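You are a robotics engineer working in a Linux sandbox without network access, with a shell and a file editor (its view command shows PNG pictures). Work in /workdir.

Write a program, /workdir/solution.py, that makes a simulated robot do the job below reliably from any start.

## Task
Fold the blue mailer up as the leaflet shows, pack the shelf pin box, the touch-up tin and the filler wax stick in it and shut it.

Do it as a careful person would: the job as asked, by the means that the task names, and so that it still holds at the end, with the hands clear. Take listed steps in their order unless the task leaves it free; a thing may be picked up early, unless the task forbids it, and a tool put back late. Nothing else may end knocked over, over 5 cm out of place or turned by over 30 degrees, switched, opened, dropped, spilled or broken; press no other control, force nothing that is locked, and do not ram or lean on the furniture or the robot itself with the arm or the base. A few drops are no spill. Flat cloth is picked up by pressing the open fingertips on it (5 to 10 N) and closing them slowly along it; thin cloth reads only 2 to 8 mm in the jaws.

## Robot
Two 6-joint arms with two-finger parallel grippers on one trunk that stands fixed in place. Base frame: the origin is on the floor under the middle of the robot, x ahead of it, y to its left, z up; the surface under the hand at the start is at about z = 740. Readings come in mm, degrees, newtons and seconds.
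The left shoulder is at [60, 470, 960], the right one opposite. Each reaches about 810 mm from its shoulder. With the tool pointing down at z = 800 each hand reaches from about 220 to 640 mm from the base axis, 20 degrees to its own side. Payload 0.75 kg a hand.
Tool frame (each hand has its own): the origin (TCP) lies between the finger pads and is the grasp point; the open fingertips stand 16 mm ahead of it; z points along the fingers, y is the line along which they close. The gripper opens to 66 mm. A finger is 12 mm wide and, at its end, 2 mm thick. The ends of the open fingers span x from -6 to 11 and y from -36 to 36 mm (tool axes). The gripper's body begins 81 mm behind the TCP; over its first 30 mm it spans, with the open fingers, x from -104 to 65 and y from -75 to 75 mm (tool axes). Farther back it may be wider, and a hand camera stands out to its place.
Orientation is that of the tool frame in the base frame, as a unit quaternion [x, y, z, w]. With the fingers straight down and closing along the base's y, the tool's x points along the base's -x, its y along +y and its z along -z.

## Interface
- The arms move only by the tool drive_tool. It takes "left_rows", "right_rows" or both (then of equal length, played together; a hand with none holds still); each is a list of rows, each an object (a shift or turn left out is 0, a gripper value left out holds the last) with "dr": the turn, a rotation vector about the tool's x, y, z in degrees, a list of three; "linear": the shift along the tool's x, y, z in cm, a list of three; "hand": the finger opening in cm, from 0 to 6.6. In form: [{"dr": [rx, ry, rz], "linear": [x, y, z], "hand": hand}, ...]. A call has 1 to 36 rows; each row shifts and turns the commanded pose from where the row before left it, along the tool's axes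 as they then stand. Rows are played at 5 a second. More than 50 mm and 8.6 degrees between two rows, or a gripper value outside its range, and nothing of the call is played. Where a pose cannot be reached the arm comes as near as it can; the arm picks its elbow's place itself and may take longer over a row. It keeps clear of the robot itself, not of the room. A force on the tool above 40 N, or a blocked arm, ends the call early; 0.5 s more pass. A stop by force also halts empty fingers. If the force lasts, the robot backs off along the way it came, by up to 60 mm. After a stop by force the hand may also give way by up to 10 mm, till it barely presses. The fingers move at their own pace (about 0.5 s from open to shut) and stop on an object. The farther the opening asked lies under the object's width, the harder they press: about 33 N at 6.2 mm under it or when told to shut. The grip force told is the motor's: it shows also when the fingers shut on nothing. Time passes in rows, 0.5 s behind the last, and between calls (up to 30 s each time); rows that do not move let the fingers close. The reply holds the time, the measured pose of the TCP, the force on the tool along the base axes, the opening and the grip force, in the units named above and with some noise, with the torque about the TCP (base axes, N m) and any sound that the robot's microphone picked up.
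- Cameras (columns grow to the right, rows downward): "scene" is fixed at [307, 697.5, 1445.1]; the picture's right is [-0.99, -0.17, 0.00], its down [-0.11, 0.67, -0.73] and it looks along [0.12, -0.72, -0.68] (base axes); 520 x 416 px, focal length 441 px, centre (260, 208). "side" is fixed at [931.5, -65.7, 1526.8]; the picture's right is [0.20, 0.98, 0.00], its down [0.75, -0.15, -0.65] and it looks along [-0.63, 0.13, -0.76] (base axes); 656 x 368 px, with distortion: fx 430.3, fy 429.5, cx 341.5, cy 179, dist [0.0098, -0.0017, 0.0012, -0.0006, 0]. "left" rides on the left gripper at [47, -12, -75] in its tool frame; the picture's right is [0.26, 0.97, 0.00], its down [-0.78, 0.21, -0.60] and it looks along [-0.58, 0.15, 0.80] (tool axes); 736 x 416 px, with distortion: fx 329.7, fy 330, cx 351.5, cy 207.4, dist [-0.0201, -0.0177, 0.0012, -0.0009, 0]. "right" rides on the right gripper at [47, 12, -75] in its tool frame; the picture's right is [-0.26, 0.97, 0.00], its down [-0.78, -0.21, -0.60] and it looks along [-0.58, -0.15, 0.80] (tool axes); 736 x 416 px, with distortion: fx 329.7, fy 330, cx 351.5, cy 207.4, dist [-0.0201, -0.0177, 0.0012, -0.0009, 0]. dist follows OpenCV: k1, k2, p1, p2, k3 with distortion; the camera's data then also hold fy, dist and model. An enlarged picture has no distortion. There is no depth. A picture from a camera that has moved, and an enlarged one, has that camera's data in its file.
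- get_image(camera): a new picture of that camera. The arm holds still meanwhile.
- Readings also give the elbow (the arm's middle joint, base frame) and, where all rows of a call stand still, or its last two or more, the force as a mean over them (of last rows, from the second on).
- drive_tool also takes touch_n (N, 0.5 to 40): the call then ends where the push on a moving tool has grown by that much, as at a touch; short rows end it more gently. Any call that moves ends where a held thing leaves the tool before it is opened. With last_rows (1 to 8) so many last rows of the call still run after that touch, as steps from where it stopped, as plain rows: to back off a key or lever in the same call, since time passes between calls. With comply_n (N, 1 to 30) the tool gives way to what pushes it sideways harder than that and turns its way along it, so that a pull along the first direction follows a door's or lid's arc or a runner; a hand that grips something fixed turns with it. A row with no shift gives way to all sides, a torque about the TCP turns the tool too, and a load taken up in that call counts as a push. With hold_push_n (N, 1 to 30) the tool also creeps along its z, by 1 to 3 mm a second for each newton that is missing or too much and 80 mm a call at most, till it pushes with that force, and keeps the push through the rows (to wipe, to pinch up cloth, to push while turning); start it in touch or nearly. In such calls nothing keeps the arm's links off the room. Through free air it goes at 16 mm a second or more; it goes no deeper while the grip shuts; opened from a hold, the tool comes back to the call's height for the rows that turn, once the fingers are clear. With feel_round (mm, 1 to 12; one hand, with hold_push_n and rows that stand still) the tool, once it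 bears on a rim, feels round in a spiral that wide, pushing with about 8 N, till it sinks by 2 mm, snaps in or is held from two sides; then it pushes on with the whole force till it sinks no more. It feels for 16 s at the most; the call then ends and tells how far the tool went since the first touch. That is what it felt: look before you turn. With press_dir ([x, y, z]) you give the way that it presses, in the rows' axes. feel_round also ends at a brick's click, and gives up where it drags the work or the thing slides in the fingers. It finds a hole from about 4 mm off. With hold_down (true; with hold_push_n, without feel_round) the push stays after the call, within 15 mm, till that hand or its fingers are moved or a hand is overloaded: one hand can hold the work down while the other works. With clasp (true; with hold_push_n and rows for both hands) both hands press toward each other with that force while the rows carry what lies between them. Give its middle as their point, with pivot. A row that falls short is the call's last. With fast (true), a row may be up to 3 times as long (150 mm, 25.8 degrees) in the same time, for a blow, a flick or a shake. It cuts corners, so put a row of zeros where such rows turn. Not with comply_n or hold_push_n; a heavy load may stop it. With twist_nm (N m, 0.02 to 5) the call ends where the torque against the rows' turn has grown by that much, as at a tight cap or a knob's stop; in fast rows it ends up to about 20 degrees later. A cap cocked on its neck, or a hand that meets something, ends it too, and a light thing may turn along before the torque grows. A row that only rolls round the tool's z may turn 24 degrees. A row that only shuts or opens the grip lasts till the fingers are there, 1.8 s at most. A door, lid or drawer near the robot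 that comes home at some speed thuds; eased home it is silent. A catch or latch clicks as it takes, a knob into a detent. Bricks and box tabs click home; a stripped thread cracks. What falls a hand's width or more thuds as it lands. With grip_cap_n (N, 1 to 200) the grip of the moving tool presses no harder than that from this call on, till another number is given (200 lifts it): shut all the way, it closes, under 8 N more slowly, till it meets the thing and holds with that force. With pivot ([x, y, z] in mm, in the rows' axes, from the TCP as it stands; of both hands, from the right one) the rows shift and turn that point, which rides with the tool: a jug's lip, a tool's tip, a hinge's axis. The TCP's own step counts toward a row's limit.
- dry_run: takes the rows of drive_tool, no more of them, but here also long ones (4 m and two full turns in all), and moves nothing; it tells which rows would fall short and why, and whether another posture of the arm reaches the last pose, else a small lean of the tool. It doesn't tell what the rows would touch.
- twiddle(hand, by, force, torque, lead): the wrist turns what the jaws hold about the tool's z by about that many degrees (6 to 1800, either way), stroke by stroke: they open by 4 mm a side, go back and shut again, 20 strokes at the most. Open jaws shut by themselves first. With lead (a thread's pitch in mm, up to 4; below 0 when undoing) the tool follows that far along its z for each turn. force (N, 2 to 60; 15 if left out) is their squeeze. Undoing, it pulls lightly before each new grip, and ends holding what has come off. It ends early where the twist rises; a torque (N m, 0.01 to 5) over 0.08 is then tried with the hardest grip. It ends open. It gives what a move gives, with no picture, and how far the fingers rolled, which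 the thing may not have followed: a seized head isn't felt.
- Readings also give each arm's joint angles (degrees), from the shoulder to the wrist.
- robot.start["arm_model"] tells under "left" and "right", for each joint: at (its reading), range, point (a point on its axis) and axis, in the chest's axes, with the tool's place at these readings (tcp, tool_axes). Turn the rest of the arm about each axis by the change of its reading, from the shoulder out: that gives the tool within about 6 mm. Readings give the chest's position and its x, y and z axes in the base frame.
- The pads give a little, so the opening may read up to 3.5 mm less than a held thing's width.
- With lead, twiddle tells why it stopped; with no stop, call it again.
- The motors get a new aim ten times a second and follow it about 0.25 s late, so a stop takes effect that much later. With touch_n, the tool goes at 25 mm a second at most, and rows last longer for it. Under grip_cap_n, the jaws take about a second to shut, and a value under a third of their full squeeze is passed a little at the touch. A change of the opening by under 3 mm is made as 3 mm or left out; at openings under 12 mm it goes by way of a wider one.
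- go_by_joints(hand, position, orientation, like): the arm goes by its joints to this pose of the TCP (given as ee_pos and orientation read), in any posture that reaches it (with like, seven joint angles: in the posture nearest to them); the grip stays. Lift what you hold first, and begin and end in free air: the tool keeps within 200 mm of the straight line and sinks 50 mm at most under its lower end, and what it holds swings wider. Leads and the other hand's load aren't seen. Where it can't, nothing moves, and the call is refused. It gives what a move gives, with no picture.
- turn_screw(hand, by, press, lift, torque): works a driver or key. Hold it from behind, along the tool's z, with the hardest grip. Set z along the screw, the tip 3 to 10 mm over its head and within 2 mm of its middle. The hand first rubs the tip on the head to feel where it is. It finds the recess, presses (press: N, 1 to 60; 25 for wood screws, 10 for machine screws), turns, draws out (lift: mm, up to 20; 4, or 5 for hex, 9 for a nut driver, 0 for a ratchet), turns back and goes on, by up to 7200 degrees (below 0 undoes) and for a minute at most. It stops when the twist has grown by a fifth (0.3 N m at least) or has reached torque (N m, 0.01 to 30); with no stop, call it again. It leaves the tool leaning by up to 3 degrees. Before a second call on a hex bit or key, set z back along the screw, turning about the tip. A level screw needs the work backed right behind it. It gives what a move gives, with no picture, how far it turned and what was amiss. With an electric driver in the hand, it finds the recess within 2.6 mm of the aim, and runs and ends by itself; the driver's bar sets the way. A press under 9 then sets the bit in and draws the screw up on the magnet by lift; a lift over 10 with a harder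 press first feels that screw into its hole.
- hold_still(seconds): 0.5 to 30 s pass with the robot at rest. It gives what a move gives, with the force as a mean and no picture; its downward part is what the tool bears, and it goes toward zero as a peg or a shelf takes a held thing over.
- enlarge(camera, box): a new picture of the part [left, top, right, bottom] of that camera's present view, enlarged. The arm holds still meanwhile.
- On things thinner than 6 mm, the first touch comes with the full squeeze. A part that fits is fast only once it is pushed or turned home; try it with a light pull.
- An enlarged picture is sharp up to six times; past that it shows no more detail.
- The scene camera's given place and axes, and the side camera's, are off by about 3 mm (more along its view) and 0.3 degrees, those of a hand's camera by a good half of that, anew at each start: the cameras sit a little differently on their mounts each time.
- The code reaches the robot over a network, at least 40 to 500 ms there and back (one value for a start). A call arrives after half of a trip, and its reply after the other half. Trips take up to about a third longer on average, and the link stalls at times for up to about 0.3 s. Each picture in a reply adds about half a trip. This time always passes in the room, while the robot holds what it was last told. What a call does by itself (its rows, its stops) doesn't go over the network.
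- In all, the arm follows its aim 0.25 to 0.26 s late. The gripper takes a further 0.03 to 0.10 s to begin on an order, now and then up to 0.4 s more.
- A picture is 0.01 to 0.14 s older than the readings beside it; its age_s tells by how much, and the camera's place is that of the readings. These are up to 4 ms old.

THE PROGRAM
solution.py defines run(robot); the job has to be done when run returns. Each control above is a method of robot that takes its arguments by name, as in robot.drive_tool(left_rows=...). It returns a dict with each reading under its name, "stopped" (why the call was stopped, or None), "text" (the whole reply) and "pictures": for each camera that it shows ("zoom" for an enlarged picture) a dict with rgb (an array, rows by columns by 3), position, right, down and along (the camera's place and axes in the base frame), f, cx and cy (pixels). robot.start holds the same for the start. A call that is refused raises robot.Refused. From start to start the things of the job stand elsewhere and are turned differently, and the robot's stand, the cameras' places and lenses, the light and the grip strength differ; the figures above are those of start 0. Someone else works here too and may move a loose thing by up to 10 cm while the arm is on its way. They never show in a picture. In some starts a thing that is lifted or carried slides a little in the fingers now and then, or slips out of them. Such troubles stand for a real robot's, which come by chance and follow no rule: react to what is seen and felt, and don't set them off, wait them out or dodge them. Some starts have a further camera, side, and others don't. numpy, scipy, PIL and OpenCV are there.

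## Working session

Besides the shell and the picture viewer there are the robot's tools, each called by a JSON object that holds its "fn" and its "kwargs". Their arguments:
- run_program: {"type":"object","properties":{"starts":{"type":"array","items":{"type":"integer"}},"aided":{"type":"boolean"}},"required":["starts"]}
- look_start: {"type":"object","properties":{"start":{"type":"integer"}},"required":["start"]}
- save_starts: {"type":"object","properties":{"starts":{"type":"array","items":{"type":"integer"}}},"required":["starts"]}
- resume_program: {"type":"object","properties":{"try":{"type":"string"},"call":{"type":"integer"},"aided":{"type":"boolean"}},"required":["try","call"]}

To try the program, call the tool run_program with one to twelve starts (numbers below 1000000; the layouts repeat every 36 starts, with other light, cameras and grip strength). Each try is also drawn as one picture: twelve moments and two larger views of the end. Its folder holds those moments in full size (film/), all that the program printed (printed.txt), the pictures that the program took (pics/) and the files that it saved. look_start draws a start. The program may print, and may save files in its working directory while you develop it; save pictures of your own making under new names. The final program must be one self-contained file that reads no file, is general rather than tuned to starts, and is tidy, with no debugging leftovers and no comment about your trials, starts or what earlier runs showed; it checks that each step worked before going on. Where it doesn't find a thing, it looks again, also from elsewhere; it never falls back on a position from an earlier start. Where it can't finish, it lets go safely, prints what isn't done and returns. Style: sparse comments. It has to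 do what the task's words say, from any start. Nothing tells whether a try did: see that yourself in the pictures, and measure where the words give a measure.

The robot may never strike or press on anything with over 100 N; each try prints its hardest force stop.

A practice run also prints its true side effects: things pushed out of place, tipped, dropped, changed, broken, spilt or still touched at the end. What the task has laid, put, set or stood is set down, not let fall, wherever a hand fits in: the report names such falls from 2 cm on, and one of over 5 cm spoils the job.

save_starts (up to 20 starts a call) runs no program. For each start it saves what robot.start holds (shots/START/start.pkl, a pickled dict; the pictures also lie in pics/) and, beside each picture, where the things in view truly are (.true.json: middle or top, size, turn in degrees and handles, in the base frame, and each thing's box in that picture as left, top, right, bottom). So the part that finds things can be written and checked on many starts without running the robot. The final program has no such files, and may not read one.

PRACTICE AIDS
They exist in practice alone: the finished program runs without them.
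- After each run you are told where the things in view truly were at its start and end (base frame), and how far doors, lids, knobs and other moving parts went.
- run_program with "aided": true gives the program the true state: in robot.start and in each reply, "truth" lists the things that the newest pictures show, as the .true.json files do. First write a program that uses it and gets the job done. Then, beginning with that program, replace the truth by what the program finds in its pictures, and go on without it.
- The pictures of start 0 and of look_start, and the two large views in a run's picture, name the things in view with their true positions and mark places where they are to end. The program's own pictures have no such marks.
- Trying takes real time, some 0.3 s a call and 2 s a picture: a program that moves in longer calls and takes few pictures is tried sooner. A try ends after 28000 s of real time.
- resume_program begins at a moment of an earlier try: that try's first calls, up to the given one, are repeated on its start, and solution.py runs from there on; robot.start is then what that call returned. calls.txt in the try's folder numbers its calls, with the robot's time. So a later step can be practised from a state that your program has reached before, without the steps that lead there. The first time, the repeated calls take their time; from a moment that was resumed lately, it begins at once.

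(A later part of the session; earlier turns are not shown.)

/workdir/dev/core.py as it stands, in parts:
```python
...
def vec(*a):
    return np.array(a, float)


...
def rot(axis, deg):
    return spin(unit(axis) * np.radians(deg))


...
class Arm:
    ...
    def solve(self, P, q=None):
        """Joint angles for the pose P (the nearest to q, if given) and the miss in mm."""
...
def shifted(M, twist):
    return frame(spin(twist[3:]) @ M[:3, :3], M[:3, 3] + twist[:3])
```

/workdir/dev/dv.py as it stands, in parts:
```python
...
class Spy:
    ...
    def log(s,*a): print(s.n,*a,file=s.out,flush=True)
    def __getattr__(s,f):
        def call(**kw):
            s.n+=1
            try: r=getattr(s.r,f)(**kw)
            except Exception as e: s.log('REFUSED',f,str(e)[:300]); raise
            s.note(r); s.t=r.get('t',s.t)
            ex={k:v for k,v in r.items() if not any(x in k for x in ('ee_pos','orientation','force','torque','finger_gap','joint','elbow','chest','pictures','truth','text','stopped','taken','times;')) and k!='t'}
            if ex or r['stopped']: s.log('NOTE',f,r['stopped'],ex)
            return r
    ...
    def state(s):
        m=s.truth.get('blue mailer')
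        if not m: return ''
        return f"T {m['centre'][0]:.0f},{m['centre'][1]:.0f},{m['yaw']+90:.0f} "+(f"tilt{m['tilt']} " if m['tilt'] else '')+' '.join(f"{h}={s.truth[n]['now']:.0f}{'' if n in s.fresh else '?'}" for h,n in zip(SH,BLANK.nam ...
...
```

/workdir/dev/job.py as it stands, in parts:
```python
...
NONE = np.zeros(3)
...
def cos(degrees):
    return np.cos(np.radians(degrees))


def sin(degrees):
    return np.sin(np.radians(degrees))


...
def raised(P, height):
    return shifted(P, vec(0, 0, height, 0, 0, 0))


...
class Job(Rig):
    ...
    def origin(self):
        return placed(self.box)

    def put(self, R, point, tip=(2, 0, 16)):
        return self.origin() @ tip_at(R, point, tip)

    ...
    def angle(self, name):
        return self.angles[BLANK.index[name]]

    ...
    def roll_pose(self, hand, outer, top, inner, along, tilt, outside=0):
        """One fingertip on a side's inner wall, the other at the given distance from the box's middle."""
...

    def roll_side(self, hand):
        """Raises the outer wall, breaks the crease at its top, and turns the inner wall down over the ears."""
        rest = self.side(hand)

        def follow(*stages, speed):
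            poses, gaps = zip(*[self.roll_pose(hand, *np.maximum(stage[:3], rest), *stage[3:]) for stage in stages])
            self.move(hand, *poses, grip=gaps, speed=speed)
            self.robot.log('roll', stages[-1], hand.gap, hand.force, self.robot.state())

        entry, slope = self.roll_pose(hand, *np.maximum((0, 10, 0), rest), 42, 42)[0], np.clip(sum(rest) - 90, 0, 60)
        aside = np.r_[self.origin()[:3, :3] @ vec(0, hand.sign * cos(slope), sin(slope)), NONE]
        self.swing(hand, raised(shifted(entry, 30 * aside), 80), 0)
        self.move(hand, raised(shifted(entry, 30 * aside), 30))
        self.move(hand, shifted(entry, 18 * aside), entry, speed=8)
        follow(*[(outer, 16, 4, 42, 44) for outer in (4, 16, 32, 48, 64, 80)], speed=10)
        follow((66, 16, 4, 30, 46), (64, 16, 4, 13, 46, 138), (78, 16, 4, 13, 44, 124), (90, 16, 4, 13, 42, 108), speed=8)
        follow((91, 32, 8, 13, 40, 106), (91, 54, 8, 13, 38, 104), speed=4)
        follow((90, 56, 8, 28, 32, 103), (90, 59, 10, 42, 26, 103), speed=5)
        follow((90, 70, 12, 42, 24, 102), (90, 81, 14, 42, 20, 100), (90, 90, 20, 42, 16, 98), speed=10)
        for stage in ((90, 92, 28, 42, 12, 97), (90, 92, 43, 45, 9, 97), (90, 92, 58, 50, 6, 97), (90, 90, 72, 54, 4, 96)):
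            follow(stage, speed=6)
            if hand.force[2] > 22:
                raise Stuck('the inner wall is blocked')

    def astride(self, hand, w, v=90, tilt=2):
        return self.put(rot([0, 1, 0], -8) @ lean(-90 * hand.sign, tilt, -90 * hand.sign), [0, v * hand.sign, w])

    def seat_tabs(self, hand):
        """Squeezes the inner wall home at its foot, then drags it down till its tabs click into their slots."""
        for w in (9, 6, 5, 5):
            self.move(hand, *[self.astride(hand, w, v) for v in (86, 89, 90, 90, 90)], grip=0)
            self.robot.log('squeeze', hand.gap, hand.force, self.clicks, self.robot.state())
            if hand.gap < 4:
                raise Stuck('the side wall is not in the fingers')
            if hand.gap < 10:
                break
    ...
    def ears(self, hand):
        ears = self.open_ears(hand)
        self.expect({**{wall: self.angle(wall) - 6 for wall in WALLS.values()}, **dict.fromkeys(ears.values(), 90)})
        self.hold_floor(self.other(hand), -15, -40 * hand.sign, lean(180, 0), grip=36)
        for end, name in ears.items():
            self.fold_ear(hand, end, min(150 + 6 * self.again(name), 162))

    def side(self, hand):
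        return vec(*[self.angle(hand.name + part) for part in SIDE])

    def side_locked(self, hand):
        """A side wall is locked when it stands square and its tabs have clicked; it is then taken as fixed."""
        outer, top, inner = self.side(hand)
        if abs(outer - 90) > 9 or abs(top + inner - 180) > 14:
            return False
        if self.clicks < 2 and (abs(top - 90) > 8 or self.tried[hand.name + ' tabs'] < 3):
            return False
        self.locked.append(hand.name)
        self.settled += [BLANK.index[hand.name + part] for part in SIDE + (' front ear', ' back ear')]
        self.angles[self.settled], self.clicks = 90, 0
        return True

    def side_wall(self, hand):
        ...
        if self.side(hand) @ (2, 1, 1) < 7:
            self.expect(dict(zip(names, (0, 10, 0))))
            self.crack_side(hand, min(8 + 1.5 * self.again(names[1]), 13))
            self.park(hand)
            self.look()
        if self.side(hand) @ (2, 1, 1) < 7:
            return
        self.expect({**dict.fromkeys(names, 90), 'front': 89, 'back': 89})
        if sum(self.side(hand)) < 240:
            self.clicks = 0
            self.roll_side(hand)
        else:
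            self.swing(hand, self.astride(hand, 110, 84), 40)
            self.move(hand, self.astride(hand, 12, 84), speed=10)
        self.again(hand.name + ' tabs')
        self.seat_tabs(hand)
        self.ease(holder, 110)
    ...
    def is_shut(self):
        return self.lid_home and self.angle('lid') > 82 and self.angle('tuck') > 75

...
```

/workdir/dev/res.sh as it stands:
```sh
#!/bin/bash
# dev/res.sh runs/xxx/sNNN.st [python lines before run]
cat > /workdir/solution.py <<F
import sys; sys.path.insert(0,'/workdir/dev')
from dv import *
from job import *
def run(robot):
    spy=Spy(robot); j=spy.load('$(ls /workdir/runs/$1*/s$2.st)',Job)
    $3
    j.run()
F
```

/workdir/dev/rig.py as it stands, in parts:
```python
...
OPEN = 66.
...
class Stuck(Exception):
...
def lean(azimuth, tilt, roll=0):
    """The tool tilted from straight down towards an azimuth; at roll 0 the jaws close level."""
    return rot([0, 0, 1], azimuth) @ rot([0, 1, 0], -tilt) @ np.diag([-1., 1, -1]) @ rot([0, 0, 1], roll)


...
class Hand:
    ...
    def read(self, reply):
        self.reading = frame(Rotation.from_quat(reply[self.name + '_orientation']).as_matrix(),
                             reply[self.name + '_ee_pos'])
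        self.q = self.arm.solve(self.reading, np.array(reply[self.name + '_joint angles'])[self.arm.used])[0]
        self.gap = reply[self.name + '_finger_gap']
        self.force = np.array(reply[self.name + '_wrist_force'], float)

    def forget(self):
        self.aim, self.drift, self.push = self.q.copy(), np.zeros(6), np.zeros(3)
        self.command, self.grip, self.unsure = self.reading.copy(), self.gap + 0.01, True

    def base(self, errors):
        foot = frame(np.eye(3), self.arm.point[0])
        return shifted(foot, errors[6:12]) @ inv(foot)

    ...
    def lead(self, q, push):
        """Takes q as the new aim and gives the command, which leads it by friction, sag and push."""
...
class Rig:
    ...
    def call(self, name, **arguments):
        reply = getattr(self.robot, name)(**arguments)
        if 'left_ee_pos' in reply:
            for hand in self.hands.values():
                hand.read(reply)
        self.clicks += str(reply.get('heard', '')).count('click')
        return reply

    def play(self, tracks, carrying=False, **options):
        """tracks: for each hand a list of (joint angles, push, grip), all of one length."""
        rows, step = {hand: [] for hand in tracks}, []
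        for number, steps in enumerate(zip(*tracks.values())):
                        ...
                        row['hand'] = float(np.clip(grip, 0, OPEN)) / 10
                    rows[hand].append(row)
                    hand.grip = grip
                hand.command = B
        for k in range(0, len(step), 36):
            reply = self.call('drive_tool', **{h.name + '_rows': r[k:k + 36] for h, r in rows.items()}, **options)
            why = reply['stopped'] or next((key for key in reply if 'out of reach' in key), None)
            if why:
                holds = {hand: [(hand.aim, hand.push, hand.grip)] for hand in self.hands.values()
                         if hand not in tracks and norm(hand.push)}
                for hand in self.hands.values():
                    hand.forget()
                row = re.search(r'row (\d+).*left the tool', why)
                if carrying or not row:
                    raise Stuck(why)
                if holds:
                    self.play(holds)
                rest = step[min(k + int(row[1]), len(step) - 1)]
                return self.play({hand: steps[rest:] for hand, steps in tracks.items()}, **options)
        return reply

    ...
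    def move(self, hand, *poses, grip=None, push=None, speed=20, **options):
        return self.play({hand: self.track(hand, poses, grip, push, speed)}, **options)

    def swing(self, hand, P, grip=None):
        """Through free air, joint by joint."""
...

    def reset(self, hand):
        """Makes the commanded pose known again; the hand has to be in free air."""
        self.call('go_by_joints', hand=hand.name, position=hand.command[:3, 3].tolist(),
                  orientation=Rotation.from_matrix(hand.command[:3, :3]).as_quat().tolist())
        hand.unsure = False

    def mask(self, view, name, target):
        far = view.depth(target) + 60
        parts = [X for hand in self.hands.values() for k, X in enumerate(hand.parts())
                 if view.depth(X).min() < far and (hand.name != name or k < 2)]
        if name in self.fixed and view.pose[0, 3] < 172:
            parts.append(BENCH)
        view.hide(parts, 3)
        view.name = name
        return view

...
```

{"fn": "run_program", "kwargs": {"starts": [40,41,42], "aided": true}}

```text
start 40: the program ran to its end; ended at 1112 s after 433 calls; force stops 1, the hardest at 41 N; side effects: none; picture: runs/067_start40/film.png
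truly, at the start (base frame, mm): blue mailer middle [379.0, 103.0, 741.0], turned -68.0 degrees; shelf pin box middle [404.0, 366.0, 749.0], turned -74.0 degrees; blue mailer inside top [383.0, 105.0, 743.0], turned -68.0 degrees; touch-up tin middle [622.0, 330.0, 749.0], turned -76.0 degrees; filler wax stick middle [465.0, -165.0, 748.0], turned -4.0 degrees; blue mailer left inner wall middle [308.0, 280.0, 741.0], turned to 0.0 degrees (shut 90.0, open 0.0); blue mailer left wall top middle [320.0, 249.0, 741.0], turned to 0.0 degrees (shut 90.0, open 0.0); blue mailer right front ear middle [344.0, -33.0, 741.0], turned to -0.0 degrees (shut 90.0, open 0.0); blue mailer left back ear middle [414.0, 240.0, 741.0], turned to 0.0 degrees (shut 90.0, open 0.0); blue mailer left outer wall middle [333.0, 218.0, 741.0], turned to -0.0 degrees (shut 90.0, open 0.0); blue mailer front wall middle [301.0, 72.0, 741.0], turned to 0.0 degrees (shut 90.0, open 0.0); blue mailer left lid wing middle [496.0, 262.0, 741.0], turned to 0.0 degrees (shut 90.0, open 0.0); blue mailer right outer wall middle [425.0, -12.0, 741.0], turned to -0.0 degrees (shut 90.0, open 0.0); blue mailer right wall top middle [438.0, -43.0, 741.0], turned to 0.0 degrees (shut 90.0, open 0.0); blue mailer left front ear middle [259.0, 178.0, 741.0], turned to -0.0 degrees (shut 90.0, open 0.0); blue mailer right inner wall middle [450.0, -74.0, 741.0], turned to 0.0 degrees (shut 90.0, open 0.0)
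truly, at the end (base frame, mm): blue mailer middle [365.0, 10.0, 741.0], turned -88.0 degrees; shelf pin box middle [425.0, 422.0, 749.0], turned -75.0 degrees; blue mailer inside top [369.0, 10.0, 743.0], turned -88.0 degrees; touch-up tin middle [622.0, 330.0, 749.0], turned -76.0 degrees; filler wax stick middle [427.0, -417.0, 748.0], turned -4.0 degrees; blue mailer left inner wall middle [358.0, 162.0, 787.0], turned to 68.6 degrees (shut 90.0, open 0.0); blue mailer left lid wing middle [463.0, 118.0, 835.0], turned to 16.4 degrees (shut 90.0, open 0.0); blue mailer right lid wing middle [475.0, -90.0, 830.0], turned to 0.1 degrees (shut 90.0, open 0.0); blue mailer left wall top middle [358.0, 166.0, 756.0], turned to 21.1 degrees (shut 90.0, open 0.0); blue mailer right inner wall middle [372.0, -181.0, 742.0], turned to -0.0 degrees (shut 90.0, open 0.0); blue mailer left front ear middle [327.0, 99.0, 774.0], turned to 89.9 degrees (shut 90.0, open 0.0); blue mailer right front ear middle [333.0, -78.0, 774.0], turned to 97.4 degrees (shut 90.0, open 0.0); blue mailer right wall top middle [371.0, -148.0, 742.0], turned to 0.2 degrees (shut 90.0, open 0.0); blue mailer left back ear middle [395.0, 101.0, 773.0], turned to 90.1 degrees (shut 90.0, open 0.0); blue mailer left outer wall middle [360.0, 133.0, 748.0], turned to 12.1 degrees (shut 90.0, open 0.0); blue mailer right back ear middle [402.0, -79.0, 773.0], turned to 88.6 degrees (shut 90.0, open 0.0)
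truly, parts that move: blue mailer left inner wall turns from 90 (shut) to 0 (open) degrees: 0 at the start, 0 to 118.4 on the way, 68.6 at the end; blue mailer left wall top turns from 90 (shut) to 0 (open) degrees: 0 at the start, -1.4 to 69.8 on the way, 21.1 at the end; blue mailer right front ear turns from 90 (shut) to 0 (open) degrees: -0 at the start, -60.4 to 163 on the way, 97.4 at the end; blue mailer left back ear turns from 90 (shut) to 0 (open) degrees: 0 at the start, -69.7 to 154.9 on the way, 90.1 at the end; blue mailer left outer wall turns from 90 (shut) to 0 (open) degrees: -0 at the start, -0 to 90.5 on the way, 12.1 at the end; blue mailer front wall turns from 90 (shut) to 0 (open) degrees: 0 at the start, 0 to 155.5 on the way, 82.3 at the end; blue mailer left lid wing turns from 90 (shut) to 0 (open) degrees: 0 at the start, 0 to 27.5 on the way, 16.4 at the end; blue mailer right outer wall turns from 90 (shut) to 0 (open) degrees: -0 at the start, -0 to 4.5 on the way, 0.3 at the end
Not done: locking the left side wall, locking the right side wall, bending the tuck, bending the right wing, bending the left wing, packing the shelf pin box, packing the touch-up tin, packing the filler wax stick, shutting the lid

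start 41: the program ran to its end; ended at 1574 s after 528 calls; force stops 0; side effects: none; picture: runs/067_start41/film.png
truly, at the start (base frame, mm): blue mailer middle [355.0, 107.0, 741.0], turned -57.0 degrees; shelf pin box middle [365.0, 408.0, 749.0], turned -88.0 degrees; blue mailer inside top [359.0, 109.0, 743.0], turned -57.0 degrees; touch-up tin middle [451.0, 435.0, 749.0], turned -79.0 degrees; filler wax stick middle [568.0, -214.0, 748.0], turned -48.0 degrees; blue mailer right front ear middle [349.0, -34.0, 741.0], turned to -0.0 degrees (shut 90.0, open 0.0); blue mailer front wall middle [285.0, 60.0, 741.0], turned to 0.0 degrees (shut 90.0, open 0.0); blue mailer right outer wall middle [424.0, 3.0, 741.0], turned to -0.0 degrees (shut 90.0, open 0.0); blue mailer right wall top middle [442.0, -25.0, 741.0], turned to 0.0 degrees (shut 90.0, open 0.0); blue mailer left front ear middle [223.0, 156.0, 741.0], turned to -0.0 degrees (shut 90.0, open 0.0); blue mailer right inner wall middle [461.0, -53.0, 741.0], turned to 0.0 degrees (shut 90.0, open 0.0); blue mailer right back ear middle [487.0, 58.0, 741.0], turned to 0.0 degrees (shut 90.0, open 0.0); blue mailer back wall middle [426.0, 154.0, 741.0], turned to -0.0 degrees (shut 90.0, open 0.0); blue mailer left outer wall middle [287.0, 210.0, 741.0], turned to -0.0 degrees (shut 90.0, open 0.0); blue mailer left wall top middle [268.0, 238.0, 741.0], turned to 0.0 degrees (shut 90.0, open 0.0); blue mailer left back ear middle [362.0, 247.0, 741.0], turned to 0.0 degrees (shut 90.0, open 0.0)
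truly, at the end (base frame, mm): blue mailer middle [355.0, 6.0, 741.0], turned -89.0 degrees; shelf pin box middle [357.0, 42.0, 752.0], turned -179.0 degrees; blue mailer inside top [359.0, 6.0, 743.0], turned -89.0 degrees; touch-up tin middle [356.0, -44.0, 752.0], turned -162.0 degrees; filler wax stick middle [363.0, 1.0, 751.0], turned 2.0 degrees; blue mailer left wall top middle [354.0, 96.0, 803.0], turned to 88.8 degrees (shut 90.0, open 0.0); blue mailer right wall top middle [357.0, -85.0, 802.0], turned to 93.0 degrees (shut 90.0, open 0.0); blue mailer left front ear middle [323.0, 95.0, 771.0], turned to 89.5 degrees (shut 90.0, open 0.0); blue mailer left outer wall middle [354.0, 99.0, 772.0], turned to 89.5 degrees (shut 90.0, open 0.0); blue mailer left lid wing middle [355.0, 86.0, 778.0], turned to 94.9 degrees (shut 90.0, open 0.0); blue mailer left inner wall middle [354.0, 92.0, 773.0], turned to 90.6 degrees (shut 90.0, open 0.0); blue mailer right front ear middle [327.0, -85.0, 771.0], turned to 90.0 degrees (shut 90.0, open 0.0); blue mailer right outer wall middle [357.0, -88.0, 772.0], turned to 89.6 degrees (shut 90.0, open 0.0); blue mailer right lid wing middle [358.0, -75.0, 778.0], turned to 93.3 degrees (shut 90.0, open 0.0); blue mailer right inner wall middle [357.0, -81.0, 772.0], turned to 86.4 degrees (shut 90.0, open 0.0); blue mailer right back ear middle [387.0, -84.0, 770.0], turned to 89.5 degrees (shut 90.0, open 0.0)
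truly, parts that move: blue mailer right front ear turns from 90 (shut) to 0 (open) degrees: -0 at the start, -61.8 to 169.6 on the way, 90 at the end; blue mailer front wall turns from 90 (shut) to 0 (open) degrees: 0 at the start, 0 to 155.9 on the way, 89.2 at the end; blue mailer right outer wall turns from 90 (shut) to 0 (open) degrees: -0 at the start, -0 to 90.5 on the way, 89.6 at the end; blue mailer right wall top turns from 90 (shut) to 0 (open) degrees: 0 at the start, 0 to 98.9 on the way, 93 at the end; blue mailer left front ear turns from 90 (shut) to 0 (open) degrees: -0 at the start, -61.8 to 157.1 on the way, 89.5 at the end; blue mailer right inner wall turns from 90 (shut) to 0 (open) degrees: 0 at the start, 0 to 107.6 on the way, 86.4 at the end; blue mailer right back ear turns from 90 (shut) to 0 (open) degrees: 0 at the start, -55.1 to 144.7 on the way, 89.5 at the end; blue mailer back wall turns from 90 (shut) to 0 (open) degrees: -0 at the start, -0 to 159.8 on the way, 91.2 at the end

start 42: the program ran to its end; ended at 1177 s after 422 calls; force stops 3, the hardest at 48 N; side effects: none; picture: runs/067_start42/film.png
truly, at the start (base frame, mm): blue mailer middle [336.0, 65.0, 741.0], turned -99.0 degrees; shelf pin box middle [313.0, 374.0, 749.0], turned -55.0 degrees; blue mailer inside top [340.0, 64.0, 743.0], turned -99.0 degrees; touch-up tin middle [561.0, 285.0, 749.0], turned -98.0 degrees; filler wax stick middle [417.0, -232.0, 748.0], turned 9.0 degrees; blue mailer left inner wall middle [368.0, 253.0, 741.0], turned to 0.0 degrees (shut 90.0, open 0.0); blue mailer left wall top middle [362.0, 220.0, 741.0], turned to 0.0 degrees (shut 90.0, open 0.0); blue mailer left outer wall middle [357.0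, 187.0, 741.0], turned to -0.0 degrees (shut 90.0, open 0.0); blue mailer left back ear middle [437.0, 163.0, 741.0], turned to 0.0 degrees (shut 90.0, open 0.0); blue mailer left front ear middle [273.0, 190.0, 741.0], turned to -0.0 degrees (shut 90.0, open 0.0); blue mailer right outer wall middle [316.0, -58.0, 741.0], turned to -0.0 degrees (shut 90.0, open 0.0); blue mailer right front ear middle [236.0, -34.0, 741.0], turned to -0.0 degrees (shut 90.0, open 0.0); blue mailer right wall top middle [311.0, -91.0, 741.0], turned to 0.0 degrees (shut 90.0, open 0.0); blue mailer left lid wing middle [519.0, 140.0, 741.0], turned to 0.0 degrees (shut 90.0, open 0.0); blue mailer right inner wall middle [305.0, -124.0, 741.0], turned to 0.0 degrees (shut 90.0, open 0.0); blue mailer front wall middle [253.0, 78.0, 741.0], turned to 0.0 degrees (shut 90.0, open 0.0)
truly, at the end (base frame, mm): blue mailer middle [355.0, 10.0, 742.0], turned -91.0 degrees; shelf pin box middle [428.0, 419.0, 749.0], turned -55.0 degrees; blue mailer inside top [359.0, 10.0, 743.0], turned -91.0 degrees; touch-up tin middle [334.0, 491.0, 749.0], turned -99.0 degrees; filler wax stick middle [424.0, -420.0, 748.0], turned 10.0 degrees; blue mailer left lid wing middle [452.0, 112.0, 839.0], turned to 16.1 degrees (shut 90.0, open 0.0); blue mailer right lid wing middle [450.0, -96.0, 835.0], turned to 0.2 degrees (shut 90.0, open 0.0); blue mailer left wall top middle [357.0, 101.0, 802.0], turned to 94.8 degrees (shut 90.0, open 0.0); blue mailer right inner wall middle [350.0, -181.0, 743.0], turned to 0.3 degrees (shut 90.0, open 0.0); blue mailer left front ear middle [327.0, 101.0, 770.0], turned to 89.5 degrees (shut 90.0, open 0.0); blue mailer left outer wall middle [357.0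, 104.0, 772.0], turned to 89.6 degrees (shut 90.0, open 0.0); blue mailer left inner wall middle [357.0, 97.0, 772.0], turned to 84.5 degrees (shut 90.0, open 0.0); blue mailer right wall top middle [351.0, -147.0, 742.0], turned to 0.5 degrees (shut 90.0, open 0.0); blue mailer right front ear middle [323.0, -77.0, 770.0], turned to 94.7 degrees (shut 90.0, open 0.0); blue mailer left back ear middle [388.0, 100.0, 771.0], turned to 89.5 degrees (shut 90.0, open 0.0); blue mailer right back ear middle [384.0, -81.0, 771.0], turned to 89.2 degrees (shut 90.0, open 0.0)
truly, parts that move: blue mailer left inner wall turns from 90 (shut) to 0 (open) degrees: 0 at the start, -0.1 to 110.4 on the way, 84.5 at the end; blue mailer left wall top turns from 90 (shut) to 0 (open) degrees: 0 at the start, 0 to 97.8 on the way, 94.8 at the end; blue mailer left outer wall turns from 90 (shut) to 0 (open) degrees: -0 at the start, -0 to 90.4 on the way, 89.6 at the end; blue mailer left back ear turns from 90 (shut) to 0 (open) degrees: 0 at the start, -66.7 to 152.7 on the way, 89.5 at the end; blue mailer left front ear turns from 90 (shut) to 0 (open) degrees: -0 at the start, -62.3 to 147.9 on the way, 89.5 at the end; blue mailer right outer wall turns from 90 (shut) to 0 (open) degrees: -0 at the start, -0 to 0.3 on the way, 0.3 at the end; blue mailer right front ear turns from 90 (shut) to 0 (open) degrees: -0 at the start, -62.3 to 158.6 on the way, 94.7 at the end; blue mailer right wall top turns from 90 (shut) to 0 (open) degrees: 0 at the start, 0 to 0.6 on the way, 0.5 at the end
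Not done: locking the left side wall, locking the right side wall, bending the tuck, bending the right wing, bending the left wing, packing the shelf pin box, packing the touch-up tin, packing the filler wax stick, shutting the lid
```

```bash
cd /workdir; cat > dev/b.sh <<'E'
#!/bin/bash
# brief log
for d in /workdir/runs/$1*; do echo "#### $(basename $d)"; grep -E "==|LOOK|STUCK|NOTE|OFF|REFUSED|shut" $d/log.txt | sed -E 's/ (lfe|lbe|rfe|rbe|lo|lt|li|ro|rt|ri|front|back)=(88|89|90|91)\??//g; s/ tilt0//; s/\.0([],])/\1/g; s/err \[[^]]*\]//; s/ +/ /g; s/NOTE drive_tool//' | grep -v "None {'heard': 'click" | cut -c1-${2:-130} | tr '\n' '|' | sed 's/|\([0-9]* ==\)/\n\1/g'; echo; tail -3 $d/printed.txt | cut -c1-200; done
E
chmod +x dev/b.sh; dev/b.sh 067
```

```text
#### 067_start40
0 == finding the mailer|53 LOOK v1 [381.8 100. 21.8] 0.93 
53 == making room|106 LOOK v17 [382. 100.1 21.8] 0.93 
106 == folding up the front wall|121 LOOK v18 [362.3 -1.7 0.3] 0.94 |132 LOOK v19 [364. -2. -0.] 0.94 front=15 |151 LOOK v20 [365.1 -1. 0. ] 0.93 lfe=-31 rfe=-31 
151 == folding up the back wall|168 LOOK v21 [367.7 0.7 -0.3] 0.92 back=-1 lid=1 lw=25 |181 LOOK v22 [367.9 0.2 -0.4] 0.87 back=43 lid=-0 lw=25 |207 LOOK v23 [364.1 -0.2 -0.2] 0.87 lid=-52 lbe=-36 lw=16 rbe=-37 
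207 == folding in the left ears|227 LOOK v24 [364. -0.6 -0.3] 0.89 front=79 back=80 lbe=92 
227 == folding in the right ears|247 LOOK v25 [363.7 -0.4 -0.3] 0.88 front=78 back=75 rfe=97 
247 == locking the left side wall|269 LOOK v26 [364.5 0.6 -0.3] 0.86 front=92 lbe=92 !ri:-0|283 LOOK v27 [365.1 0.4 -0.5] 0.88 lo=-2 lt=15 li=1 !ri:-0|295  stopped in row 2 (left hand): the held thing left the tool; the commanded pose is now the measured one {}|320 OFF left [ 2. -1.2 11.2]|328 LOOK v28 [363. 4.6 2.2] 0.85 lo=51 lt=-15 li=122 !lt:38 !li:70 !ri:-0|344 STUCK the side wall is not in the fingers|348  stopped in row 2 (right hand): the force on the tool passed its limit at 41 N (the readings are from after the stop); the com|349  None {'stops so far': '1, the hardest at 41 N'}|350 NOTE go_by_joints None {'stops so far': '1, the hardest at 41 N'}|351  None {'stops so far': '1, the hardest at 41 N'}|355 LOOK v29 [364.8 5.7 2.2] 0.80 front=84 back=82 lo=37 lt=42 li=130 !lfe:104 !lbe:103 !lt:60 !li:114 !ri:-0|356  None {'stops so far': '1, the hardest at 41 N'}|357  None {'stops so far': '1, the hardest at 41 N'}|358  None {'stops so far': '1, the hardest at 41 N'}|359  None {'stops so far': '1, the hardest at 41 N'}|360  None {'stops so far': '1, the hardest at 41 N'}|361  None {'stops so far': '1, the hardest at 41 N'}|362  None {'stops so far': '1, the hardest at 41 N'}|363  None {'stops so far': '1, the hardest at 41 N'}|364  None {'stops so far': '1, the hardest at 41 N'}|365  None {'stops so far': '1, the hardest at 41 N'}|366  None {'stops so far': '1, the hardest at 41 N'}|367  None {'stops so far': '1, the hardest at 41 N'}|368  None {'stops so far': '1, the hardest at 41 N'}|369  None {'stops so far': '1, the hardest at 41 N'}|370  None {'stops so far': '1, the hardest at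 41 N'}|371  None {'stops so far': '1, the hardest at 41 N'}|371 STUCK the side wall is not in the fingers|372  None {'stops so far': '1, the hardest at 41 N'}|373 NOTE go_by_joints None {'stops so far': '1, the hardest at 41 N'}|374  None {'stops so far': '1, the hardest at 41 N'}|375  None {'stops so far': '1, the hardest at 41 N'}|376 NOTE go_by_joints None {'stops so far': '1, the hardest at 41 N'}|377  None {'stops so far': '1, the hardest at 41 N'}|381 LOOK v30 [365.7 6.4 2.2] 0.86 front=82 back=82 lo=26 lt=83 li=25 !lt:40 !li:70 !ri:-0|382  None {'stops so far': '1, the hardest at 41 N'}|383  None {'stops so far': '1, the hardest at 41 N'}|384  None {'stops so far': '1, the hardest at 41 N'}|385  None {'stops so far': '1, the hardest at 41 N'}|386  None {'stops so far': '1, the hardest at 41 N'}|387  None {'stops so far': '1, the hardest at 41 N'}|388  None {'stops so far': '1, the hardest at 41 N'}|389  None {'stops so far': '1, the hardest at 41 N'}|390  None {'stops so far': '1, the hardest at 41 N'}|391  None {'stops so far': '1, the hardest at 41 N'}|392  None {'stops so far': '1, the hardest at 41 N'}|393  None {'stops so far': '1, the hardest at 41 N'}|394  None {'stops so far': '1, the hardest at 41 N'}|395  None {'stops so far': '1, the hardest at 41 N'}|396  None {'stops so far': '1, the hardest at 41 N'}|397  None {'stops so far': '1, the hardest at 41 N'}|397 STUCK the side wall is not in the fingers|398  None {'stops so far': '1, the hardest at 41 N'}|399 NOTE go_by_joints None {'stops so far': '1, the hardest at 41 N'}|400  None {'stops so far': '1, the hardest at 41 N'}|401  None {'stops so far': '1, the hardest at 41 N'}|402 NOTE go_by_joints None {'stops so far': '1, the hardest at 41 N'}|403  None {'stops so far': '1, the hardest at 41 N'}|407 LOOK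 v31 [366.7 7.2 2.2] 0.82 front=84 back=85 lo=10 lt=50 li=42 !lt:21 !li:70 !ri:-0|408  None {'stops so far': '1, the hardest at 41 N'}|409  None {'stops so far': '1, the hardest at 41 N'}|410  None {'stops so far': '1, the hardest at 41 N'}|411  None {'stops so far': '1, the hardest at 41 N'}|412  None {'stops so far': '1, the hardest at 41 N'}|413  None {'stops so far': '1, the hardest at 41 N'}|414  None {'stops so far': '1, the hardest at 41 N'}|415  None {'stops so far': '1, the hardest at 41 N'}|416  None {'stops so far': '1, the hardest at 41 N'}|417  None {'stops so far': '1, the hardest at 41 N'}|418  None {'stops so far': '1, the hardest at 41 N'}|419  None {'stops so far': '1, the hardest at 41 N'}|420  None {'stops so far': '1, the hardest at 41 N'}|421  None {'stops so far': '1, the hardest at 41 N'}|422  None {'stops so far': '1, the hardest at 41 N'}|423  None {'stops so far': '1, the hardest at 41 N'}|423 STUCK the side wall is not in the fingers|424  None {'stops so far': '1, the hardest at 41 N'}|425 NOTE go_by_joints None {'stops so far': '1, the hardest at 41 N'}|426  None {'stops so far': '1, the hardest at 41 N'}|427  None {'stops so far': '1, the hardest at 41 N'}|428 NOTE go_by_joints None {'stops so far': '1, the hardest at 41 N'}|429  None {'stops so far': '1, the hardest at 41 N'}|433 LOOK v32 [367.6 7.1 2.2] 0.83 front=82 back=83 lo=11 lt=37 li=53 !lt:21 !li:69 !ri:-0|
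Not done: locking the left side wall, locking the right side wall, bending the tuck, bending the right wing, bending the left wing, packing the shelf pin box, packing the touch-up tin, packing the fil
#### 067_start41
0 == finding the mailer|53 LOOK v1 [355.3 110.3 33.3] 0.92 
53 == making room|91 LOOK v15 [355.4 110.3 33.3] 0.91 
91 == folding up the front wall|106 LOOK v16 [362.6 3.3 3.1] 0.96 |117 LOOK v17 [358.7 5.2 2.8] 0.96 front=9 |136 LOOK v18 [359.8 6. 2.5] 0.93 front=93 lfe=-34 rfe=-34 
136 == folding up the back wall|153 LOOK v19 [361.3 6.4 2.1] 0.93 back=-1 lid=2 lw=24 |166 LOOK v20 [361.5 5.8 1.9] 0.93 back=44 lid=-1 lw=24 |192 LOOK v21 [360.8 6.4 1.8] 0.88 lid=-55 lbe=-37 lw=16 rbe=-37 
192 == folding in the left ears|212 LOOK v22 [363.9 4.5 -0.1] 0.90 front=80 back=80 lfe=93 lbe=86 
212 == folding in the right ears|232 LOOK v23 [367.3 6.5 2.2] 0.90 front=79 back=75 rfe=101 rbe=86 
232 == locking the left side wall|254 LOOK v24 [367.6 6.9 2.2] 0.86 front=92 lbe=86 |268 LOOK v25 [367.7 6.1 2.1] 0.90 lo=-0 lt=4 li=-3 |274 LOOK v26 [367.6 6.7 2.1] 0.86 !lt:-1|288 LOOK v27 [368. 5.8 1.8] 0.91 lo=-2 lt=13 li=0 |306  stopped in row 8 (left hand): the held thing left the tool; the commanded pose is now the measured one {}|313 OFF left [ 1.7 -1.8 11.5]|321 LOOK v28 [367.6 5.9 1.9] 0.80 lt=96 !lbe:90 !lt:89
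321 == locking the right side wall|335 LOOK v29 [368.1 7.3 2.2] 0.86 ro=-1 rt=11 ri=4 |345  stopped in row 2 (right hand): the held thing left the tool; the commanded pose is now the measured one {}|348  stopped in row 2 (right hand): the held thing left the tool; the commanded pose is now the measured one {}|351  stopped in row 2 (right hand): the held thing left the tool; the commanded pose is now the measured one {}|364 OFF right [ 2.6 1.6 11.2]|367 OFF right [-1.3 -5.6 6. ]|372 LOOK v30 [365.1 5.6 0.1] 0.73 rt=96 !rfe:90 !rt:91
372 == bending the tuck|390 LOOK v31 [364.6 6. 0.2] 0.77 lid=-58 tuck=61 
390 == bending the right wing|404 LOOK v32 [365.1 6.8 0. ] 0.81 lid=-58 rw=57 |416 LOOK v33 [365.1 5.5 0.1] 0.80 lid=-62 rw=93 
416 == bending the left wing|430 LOOK v34 [365.1 4.4 0.2] 0.86 lid=-61 lw=57 |442 LOOK v35 [364.1 4.4 0.1] 0.81 lid=-63 lw=95 
442 == packing the shelf pin box|461 LOOK v39 [364.2 4.5 0.2] 0.81 
463 == packing the touch-up tin|482 LOOK v44 [363.5 4.5 -0. ] 0.82 
484 == packing the filler wax stick|504 LOOK v49 [363.6 5. -0.1] 0.81 
506 == shutting the lid|521 shut [-25.7 20.1 60.4] [ 1.7 -0.3 12.2] T 355,6,1 lw=95 rw=93|528 LOOK v51 [356. 9.5 1. ] 0.76 lid=97 tuck=82 lw=77 rw=76 !lw:95 !rw:93 !ri:86|
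#### 067_start42
0 == finding the mailer|55 LOOK v1 [338.8 65.5 -9.5] 0.93 
55 == making room|128 LOOK v23 [338.8 65.6 -9.5] 0.93 
128 == folding up the front wall|143 LOOK v24 [358.2 4.9 -1.4] 0.95 |154 LOOK v25 [355.6 6.4 -1.8] 0.94 front=-0 |165 LOOK v26 [359.7 9.3 1.7] 0.95 front=12 |180 LOOK v27 [359.6 0.3 -0.2] 0.94 |198 LOOK v28 [360.5 1.6 -0.4] 0.93 front=93 lfe=-34 rfe=-34 
198 == folding up the back wall|215 LOOK v29 [362.2 1.8 -0.7] 0.93 back=-1 lid=2 lw=25 |228 LOOK v30 [362.3 1.2 -0.8] 0.90 back=44 lid=-0 lw=25 |254 LOOK v31 [359.3 2.5 -0.3] 0.87 back=87 lid=-51 lbe=-33 lw=16 rbe=-33 
254 == folding in the left ears|274 LOOK v32 [359.2 2.3 -0.4] 0.91 front=81 back=79 lbe=92 !li:0
274 == folding in the right ears|294 LOOK v33 [359.8 2.3 -0.1] 0.88 front=80 back=72 rfe=93 !li:-0
294 == locking the left side wall|316 LOOK v34 [359.5 1.9 -0.2] 0.85 front=92 !li:-0|330 LOOK v35 [360.2 1.1 -0.6] 0.89 lo=-3 lt=12 li=1 |336 LOOK v36 [359.8 1.2 -0.5] 0.85 !lt:7|368 LOOK v37 [357.8 2.7 0.6] 0.81 lt=93 li=16 !li:89|376  stopped in row 7 (left hand): the force on the tool passed its limit at 45 N (the readings are from after the stop); the comm|376 STUCK stopped in row 7 (left hand): the force on the tool passed its limit at 45 N (the readings are from after the stop); the|377  None {'stops so far': '1, the hardest at 45 N'}|378 NOTE go_by_joints None {'stops so far': '1, the hardest at 45 N'}|379  None {'stops so far': '1, the hardest at 45 N'}|380  None {'stops so far': '1, the hardest at 45 N'}|381 NOTE go_by_joints None {'stops so far': '1, the hardest at 45 N'}|382  None {'stops so far': '1, the hardest at 45 N'}|386 LOOK v38 [357.5 4.8 -0. ] 0.80 lt=94 li=40 !li:86|387  None {'stops so far': '1, the hardest at 45 N'}|388  None {'stops so far': '1, the hardest at 45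 N'}|389  None {'stops so far': '1, the hardest at 45 N'}|390  None {'stops so far': '1, the hardest at 45 N'}|391  None {'stops so far': '1, the hardest at 45 N'}|392  None {'stops so far': '1, the hardest at 45 N'}|393  None {'stops so far': '1, the hardest at 45 N'}|394  stopped in row 6 (left hand): the force on the tool passed its limit at 46 N (the readings are from after the stop); the comm|394 STUCK stopped in row 6 (left hand): the force on the tool passed its limit at 46 N (the readings are from after the stop); the|395  None {'stops so far': '2, the hardest at 46 N'}|396 NOTE go_by_joints None {'stops so far': '2, the hardest at 46 N'}|397  None {'stops so far': '2, the hardest at 46 N'}|398  None {'stops so far': '2, the hardest at 46 N'}|399 NOTE go_by_joints None {'stops so far': '2, the hardest at 46 N'}|400  None {'stops so far': '2, the hardest at 46 N'}|404 LOOK v39 [357.6 7.2 -0.4] 0.80 lt=93 li=40 !li:84|405  None {'stops so far': '2, the hardest at 46 N'}|406  None {'stops so far': '2, the hardest at 46 N'}|407  None {'stops so far': '2, the hardest at 46 N'}|408  None {'stops so far': '2, the hardest at 46 N'}|409  None {'stops so far': '2, the hardest at 46 N'}|410  None {'stops so far': '2, the hardest at 46 N'}|411  None {'stops so far': '2, the hardest at 46 N'}|412  stopped in row 7 (left hand): the force on the tool passed its limit at 48 N (the readings are from after the stop); the comm|412 STUCK stopped in row 7 (left hand): the force on the tool passed its limit at 48 N (the readings are from after the stop); the|413  None {'stops so far': '3, the hardest at 48 N'}|414 NOTE go_by_joints None {'stops so far': '3, the hardest at 48 N'}|415  None {'stops so far': '3, the hardest at 48 N'}|416  None {'stops so far': '3, the hardest at 48 N'}|417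 NOTE go_by_joints None {'stops so far': '3, the hardest at 48 N'}|418  None {'stops so far': '3, the hardest at 48 N'}|422 LOOK v40 [357.7 11.2 -1.5] 0.80 front=94 lt=92 li=44 !li:84|
Not done: locking the left side wall, locking the right side wall, bending the tuck, bending the right wing, bending the left wing, packing the shelf pin box, packing the touch-up tin, packing the fil
```

```bash
cd /workdir; sed -i "s/'taken','times;'/'taken','times;','stops so far'/" dev/dv.py; sed -i 's/grep -v "None {.heard.: .click"/grep -v "None {.heard.: .click" | grep -v "stops so far"/' dev/b.sh; for s in 40 41; do echo $s; sed -n '/locking the left/,/^32[0-9] LOOK/p' runs/067_start$s/log.txt | grep -v NOTE | sed -E 's/ (lfe|lbe|rfe|rbe|front|back|lw|lid)=[-0-9]+//g' | cut -c1-150 | tail -n +6; done; sed -n '/^330 LOOK/,/^368 LOOK/p' runs/067_start42/log.txt | sed -E 's/ (lfe|lbe|rfe|rbe|front|back|lw|lid)=[-0-9]+//g' | cut -c1-150
```

```text
40
269 LOOK v26 [364.5   0.6  -0.3] 0.86 err [ 3.5 -3.4 -0.3] !ri:-0
276 miss -1.1 [ -0.6 219.6  -1.2] [-9.6 16.7  6.4]
277 scoop [  0.5 194.   54.6] [-0.9  3.8 -3.2] T 362,4,0 lo=4 lt=14 li=37
283 LOOK v27 [365.1   0.4  -0.5] 0.88 lo=-2 lt=15 li=1 err [ 3.1 -3.6 -0.5] !ri:-0
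287 roll (80, 16, 4, 42, 44) 0.0 [-5.1  5.9  1.3] T 362,3,-1 lo=73 lt=8 li=29
288 roll (90, 16, 4, 13, 42, 108) 25.0 [-4.9  5.5  4.4] T 362,3,-1 lt=6 li=22
289 roll (91, 54, 8, 13, 38, 104) 34.6 [-7.1  8.4  5.8] T 362,3,-1 lt=34 li=34
290 roll (90, 59, 10, 42, 26, 103) 59.4 [-5.5  6.9  2.8] T 362,3,-1 lt=35 li=35
291 roll (90, 90, 20, 42, 16, 98) 53.8 [-3.9  7.   3.3] T 362,3,-1 lt=66 li=41
292 roll (90, 92, 28, 42, 12, 97) 49.0 [-5.3  7.6  3.4] T 362,3,-1 lt=68 li=49
293 roll (90, 92, 43, 45, 9, 97) 42.1 [-4.3  8.2  5. ] T 362,3,-1 lt=69 li=64
294 roll (90, 92, 58, 50, 6, 97) 36.9 [-3.1  5.3  3.7] T 362,3,-1 lo=87 lt=68 li=81
297 roll (90, 90, 72, 54, 4, 96) 27.2 [ 5.6 -7.6 -5.4] T 363,3,-1 lt=66
298 squeeze 8.6 [ 7.7 -6.4 -4.2] 0 T 364,2,-1 lt=67 li=113
299 light 9.2 [ 5.8 -3.5 -7. ] 0 T 364,2,-1 lt=66 li=113
302 drag 9.0 [-2.4 92.1 18.2] [-1.  -1.1 19.6] 0 T 360,6,2 lt=66 li=114
303 light 9.5 [-1.5 -1.1 -3.3] 0 T 360,6,2 lt=67 li=113
306 drag 8.6 [-4.6 92.7 20.5] [-6.3  2.  32.1] 0 T 359,7,2 lt=68 li=112
307 light 9.4 [-2.8  0.3 -3.8] 0 T 360,7,2 lt=67 li=113
310 drag 8.8 [-7.1 94.4 16. ] [-5.1  0.3 31.2] 0 T 358,8,3 lt=68 li=112
311 light 9.5 [-5.1  5.3 -3.4] 0 T 359,8,2 lt=67 li=113
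314 drag 8.8 [-5.7 94.8 19.9] [-7.2  4.6 35. ] 0 T 358,9,3 lt=67 li=113
315 light 9.5 [-3.6  3.1 -5.6] 0 T 359,8,2 lt=67 li=112
320 OFF left [ 2.  -1.2 11.2]
321 rim [-0.6 88.9 63.6] [ 2.4 -4.  21.5] 0 T 360,8,2 lo=49 lt=38 li=83
328 LOOK v28 [363.    4.6   2.2] 0.85 lo=51 lt=-15 li=122 err [ 3.  -3.4  0.2] !lt:38 !li:70 !ri:-0
41
254 LOOK v24 [367.6   6.9   2.2] 0.86 err [0.6 2.9 0.2] 
261 miss -1.2 [ -0.7 219.5  -0.1] [-4.8  9.7  4.3]
262 scoop [ -1.1 196.1  54.5] [-0.2  0.8 -4.8] T 367,3,2
268 LOOK v25 [367.7   6.1   2.1] 0.90 lo=-0 lt=4 li=-3 err [0.7 3.1 0.1] 
274 LOOK v26 [367.6   6.7   2.1] 0.86  err [0.6 3.7 0.1] !lt:-1
281 miss -1.3 [ -1.8 219.4  -0.7] [-7.7 13.8  4.9]
282 scoop [ -0.  196.7  54.2] [ 0.7  2.8 -3.7] T 368,3,2 lo=5 lt=16 li=31
288 LOOK v27 [368.    5.8   1.8] 0.91 lo=-2 lt=13 li=0 err [-0.   2.8 -0.2] 
292 roll (80, 16, 4, 42, 44) 0.0 [-3.7  4.8  0.9] T 368,3,2 lo=73 lt=11 li=22
293 roll (90, 16, 4, 13, 42, 108) 24.9 [-3.3  5.3  2.5] T 368,3,2 lt=7 li=16
294 roll (91, 54, 8, 13, 38, 104) 34.5 [-5.5  7.7  5.5] T 368,3,2 lt=33 li=27
295 roll (90, 59, 10, 42, 26, 103) 59.2 [-5.5  6.   2.5] T 368,3,2 lt=40 li=28
296 roll (90, 90, 20, 42, 16, 98) 53.9 [-4.3  5.8  3.4] T 368,3,2 lt=74 li=34
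297 roll (90, 92, 28, 42, 12, 97) 47.8 [-2.9  5.4  3.1] T 368,3,2 lt=86 li=31
298 roll (90, 92, 43, 45, 9, 97) 44.1 [-2.8  4.8  2.9] T 368,3,2 lt=98 li=32
299 roll (90, 92, 58, 50, 6, 97) 37.4 [-4.   5.5  3. ] T 368,3,2 lt=99 li=47
300 roll (90, 90, 72, 54, 4, 96) 27.8 [-3.4  4.9  4.7] T 368,3,2 lt=99 li=60
301 squeeze 8.4 [ 6.6 -8.3 -1.4] 0 T 368,2,2 lt=70 li=110
302 light 9.3 [ 4.7 -6.  -6. ] 0 T 368,2,2 lt=70 li=110
305 drag 9.0 [-3.  91.8 13.5] [-0.2 -5.8 18.4] 2 T 365,4,4 lt=81 li=100
308 light 9.9 [ 0.2 -1.1 -7.8] 2 T 367,3,2 lt=81 li=100
313 OFF left [ 1.7 -1.8 11.5]
314 rim [-1.4 87.8 63.2] [ 3.3 -4.8 16.2] 2 T 367,3,2
321 LOOK v28 [367.6   5.9   1.9] 0.80 lo=89 lt=96 li=91 err [ 0.6  2.9 -0.1] !lbe:90 !lt:89
330 LOOK v35 [360.2   1.1  -0.6] 0.89 lo=-3 lt=12 li=1 err [ 3.2  1.1 -0.6] 
336 LOOK v36 [359.8   1.2  -0.5] 0.85  err [ 2.8  1.2 -0.5] !lt:7
343 roll (80, 16, 4, 42, 44) 0.0 [-2.7  4.6  1.6] T 358,0,-1 lo=75 lt=20 li=9
344 roll (90, 16, 4, 13, 42, 108) 24.7 [-3.8  4.6  2.1] T 358,0,-1 lo=88 lt=14 li=5
345 roll (91, 54, 8, 13, 38, 104) 35.4 [-5.3  6.8  5.2] T 358,0,-1 lt=42 li=12
346 roll (90, 59, 10, 42, 26, 103) 59.8 [-2.4  5.9  2.2] T 358,0,-1 lt=54 li=13
347 roll (90, 90, 20, 42, 16, 98) 53.0 [-9.  14.1 17.3] T 358,0,-1 lt=69 li=24
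348 roll (90, 92, 28, 42, 12, 97) 50.2 [-3.   5.4  3.1] T 358,0,-1 lt=73 li=46
349 roll (90, 92, 43, 45, 9, 97) 44.3 [-4.   4.7  2.3] T 358,0,-1 lo=88 li=44
350 roll (90, 92, 58, 50, 6, 97) 36.8 [-4.1  5.7  4.2] T 358,0,-1 lt=98 li=50
351 roll (90, 90, 72, 54, 4, 96) 28.3 [-4.3  4.3  3.3] T 358,0,-1 lt=98 li=62
352 squeeze 8.3 [ 5.9 -9.6 -8.1] 0 T 358,-1,-1 lt=70 li=110
353 light 9.1 [  6.  -10.   -7.4] 0 T 358,-1,-1 lt=70 li=110
356 NOTE drive_tool None {'heard': 'click, click'}
356 drag 9.1 [-2.2 90.3 11.5] [  3.8 -10.3  16.9] 2 T 355,1,1 lt=82 li=98
357 light 10.1 [-3.7 -2.8 -4.7] 2 T 355,1,1 lt=82 li=98
362 rim [ 2.  87.9 62.6] [ 6.6 -7.7 31.2] 2 T 355,2,1
368 LOOK v37 [357.8   2.7   0.6] 0.81 lo=88 lt=93 li=16 err [ 2.8  0.7 -0.4] !li:89
```

```bash
cd /workdir; cat > dev/ed.py <<'E'
class Ed:
    def __init__(s,p): s.p='/workdir/dev/'+p; s.s=open(s.p).read()
    def rep(s,a,b):
        assert s.s.count(a)==1,(s.s.count(a),a); s.s=s.s.replace(a,b); s.save()
    def between(s,a,b,new):
        assert s.s.count(a)==1,(s.s.count(a),a)
        i=s.s.index(a); k=s.s.index(b,i); s.s=s.s[:i]+new+s.s[k:]; s.save()
    def save(s): open(s.p,'w').write(s.s)
E
python3 - <<'E'
import sys; sys.path.insert(0,'dev')
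from ed import Ed
r=Ed('rig.py')
r.between("                holds = {hand:","                rest = step[",'''                for hand in self.hands.values():
                    if hand in tracks:
                        hand.forget()
                    self.reset(hand)
                row = re.search(r'row (\\d+).*left the tool', why)
                if carrying or not row:
                    raise Stuck(why)
''')
r.between("        self.aim, self.drift, self.push = self.q.copy()","    def base(",'''        self.aim, self.drift, self.grip = self.q.copy(), np.zeros(6), self.gap + 0.01
        self.command = self.lead(self.aim, np.zeros(3))

''')
r.between("    def reset(self, hand):","    def mask(",'''    def reset(self, hand):
        """Gives the hand's command anew, since a stop changes it by an unknown amount."""
        try:
            reply = self.call('go_by_joints', hand=hand.name, position=hand.command[:3, 3].tolist(), like=hand.posture,
                              orientation=Rotation.from_matrix(hand.command[:3, :3]).as_quat().tolist())
            hand.unsure = bool(reply['stopped'])
        except self.robot.Refused:
            hand.unsure = True
        if hand.unsure:
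            hand.command = hand.reading

''')
r.rep("        self.q = self.arm.solve(self.reading, np.array(reply[self.name + '_joint angles'])[self.arm.used])[0]\n","        self.posture = list(map(float, reply[self.name + '_joint angles']))\n        self.q = self.arm.solve(self.reading, np.array(self.posture)[self.arm.used])[0]\n")
j=Ed('job.py')
j.between("    def roll_side(self, hand):","        for stage in ((90, 92, 28",'''    def roll_side(self, hand):
        """Raises the outer wall, sets the crease at its top, and turns the inner wall down over the ears."""
        s, (outer, top, inner), axes = hand.sign, self.side(hand), self.origin()[:3, :3]
        rest = outer, (top + inner) / 2, (top + inner) / 2

        def follow(*stages, speed, force=0):
            angles = [np.maximum(stage[:3], rest) for stage in stages]
            poses, gaps = zip(*[self.roll_pose(hand, *a, *stage[3:]) for a, stage in zip(angles, stages)])
            pushes = [force * axes @ vec(0, -s * sin(sum(a)), cos(sum(a))) for a in angles]
            self.move(hand, *poses, grip=gaps, push=pushes, speed=speed)
            self.robot.log('roll', stages[-1], hand.gap, hand.force, self.robot.state())

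        def under(angle, r):
            point = [2, s * (95.3 + r * cos(angle)), max(r * sin(angle), 3.5)]
            return self.put(rot([0, 1, 0], -10) @ lean(-90 * s, 44, -90 * s), point, (2, s * OPEN / 2, 16))

        creased = outer > 6 and top + inner > 45
        entry = under(outer - 12, 48) if creased else self.roll_pose(hand, outer, max(top + inner, 10), 0, 42, 42)[0]
        aside = np.r_[axes[:, 1] * s, NONE]
        self.swing(hand, raised(shifted(entry, 40 * aside), 80), OPEN * creased)
        self.move(hand, raised(shifted(entry, 40 * aside), 30))
        self.move(hand, shifted(entry, 20 * aside), entry, speed=8)
        if creased:
            self.move(hand, *[under(angle, 48) for angle in np.linspace(outer, 90, 6)], speed=8)
        else:
            follow(*[(outer, 16, 4, 42, 44) for outer in (4, 16, 32, 48, 64, 80)], speed=10)
            follow((66, 16, 4, 30, 46), (64, 16, 4, 13, 46, 138), (78, 16, 4, 13, 44, 124), speed=8)
        follow((90, 16, 4, 13, 42, 108 - 10 * creased), speed=8)
        follow((91, 32, 8, 13, 40, 106), (91, 54, 8, 13, 38, 104), speed=4, force=4)
        follow((91, 74, 8, 13, 34, 103), (91, 92, 8, 13, 30, 102), speed=4, force=6)
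        self.call('hold_still', seconds=6)
        self.robot.log('set', self.robot.state())
        follow((90, 70, 8, 15, 30, 103), (90, 66, 8, 28, 28, 103), (90, 66, 10, 42, 24, 102), speed=6)
        follow((90, 81, 14, 42, 20, 100), (90, 90, 20, 42, 16, 98), speed=10)
''')
j.between("        outer, top, inner = self.side(hand)\n        if abs(outer","        self.locked.append",'''        outer, top, inner = self.side(hand)
        looks_so = abs(top - 90) < 10 and abs(inner - 90) < 10 and self.tried[hand.name + ' tabs'] > 2
        if abs(outer - 90) > 9 or not (self.clicks >= 2 or looks_so):
            return False
''')
j.rep("if sum(self.side(hand)) < 240:","if self.side(hand)[0] < 75 or sum(self.side(hand)) < 240:")
j.rep("self.angle('tuck') > 75","self.angle('tuck') > 70")
E
python3 dev/fake.py | cut -c1-150 | tail -8; dev/res.sh 067_start40 269
```

```text
CLOSE front_wall:863 push_front:205 (10, 'left', 'block/block')
CLOSE back_wall:877 fold_back:260 (6, 'left', 'rail/table')
CLOSE back_wall:877 fold_back:263 (9, 'left', 'rail/table')
CLOSE roll_side:364 follow:338 (6, 'right', 'rail/cam')
CLOSE side_wall:930 seat_tabs:374 (6, 'right', 'rail/cam')
CLOSE side_wall:930 seat_tabs:383 (10, 'right', 'rail/cam')
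CLOSE side_wall:930 seat_tabs:394 (10, 'left', 'rail/cam')
CLOSE side_wall:931 ease:116 (10, 'left', 'cam/rail')
```

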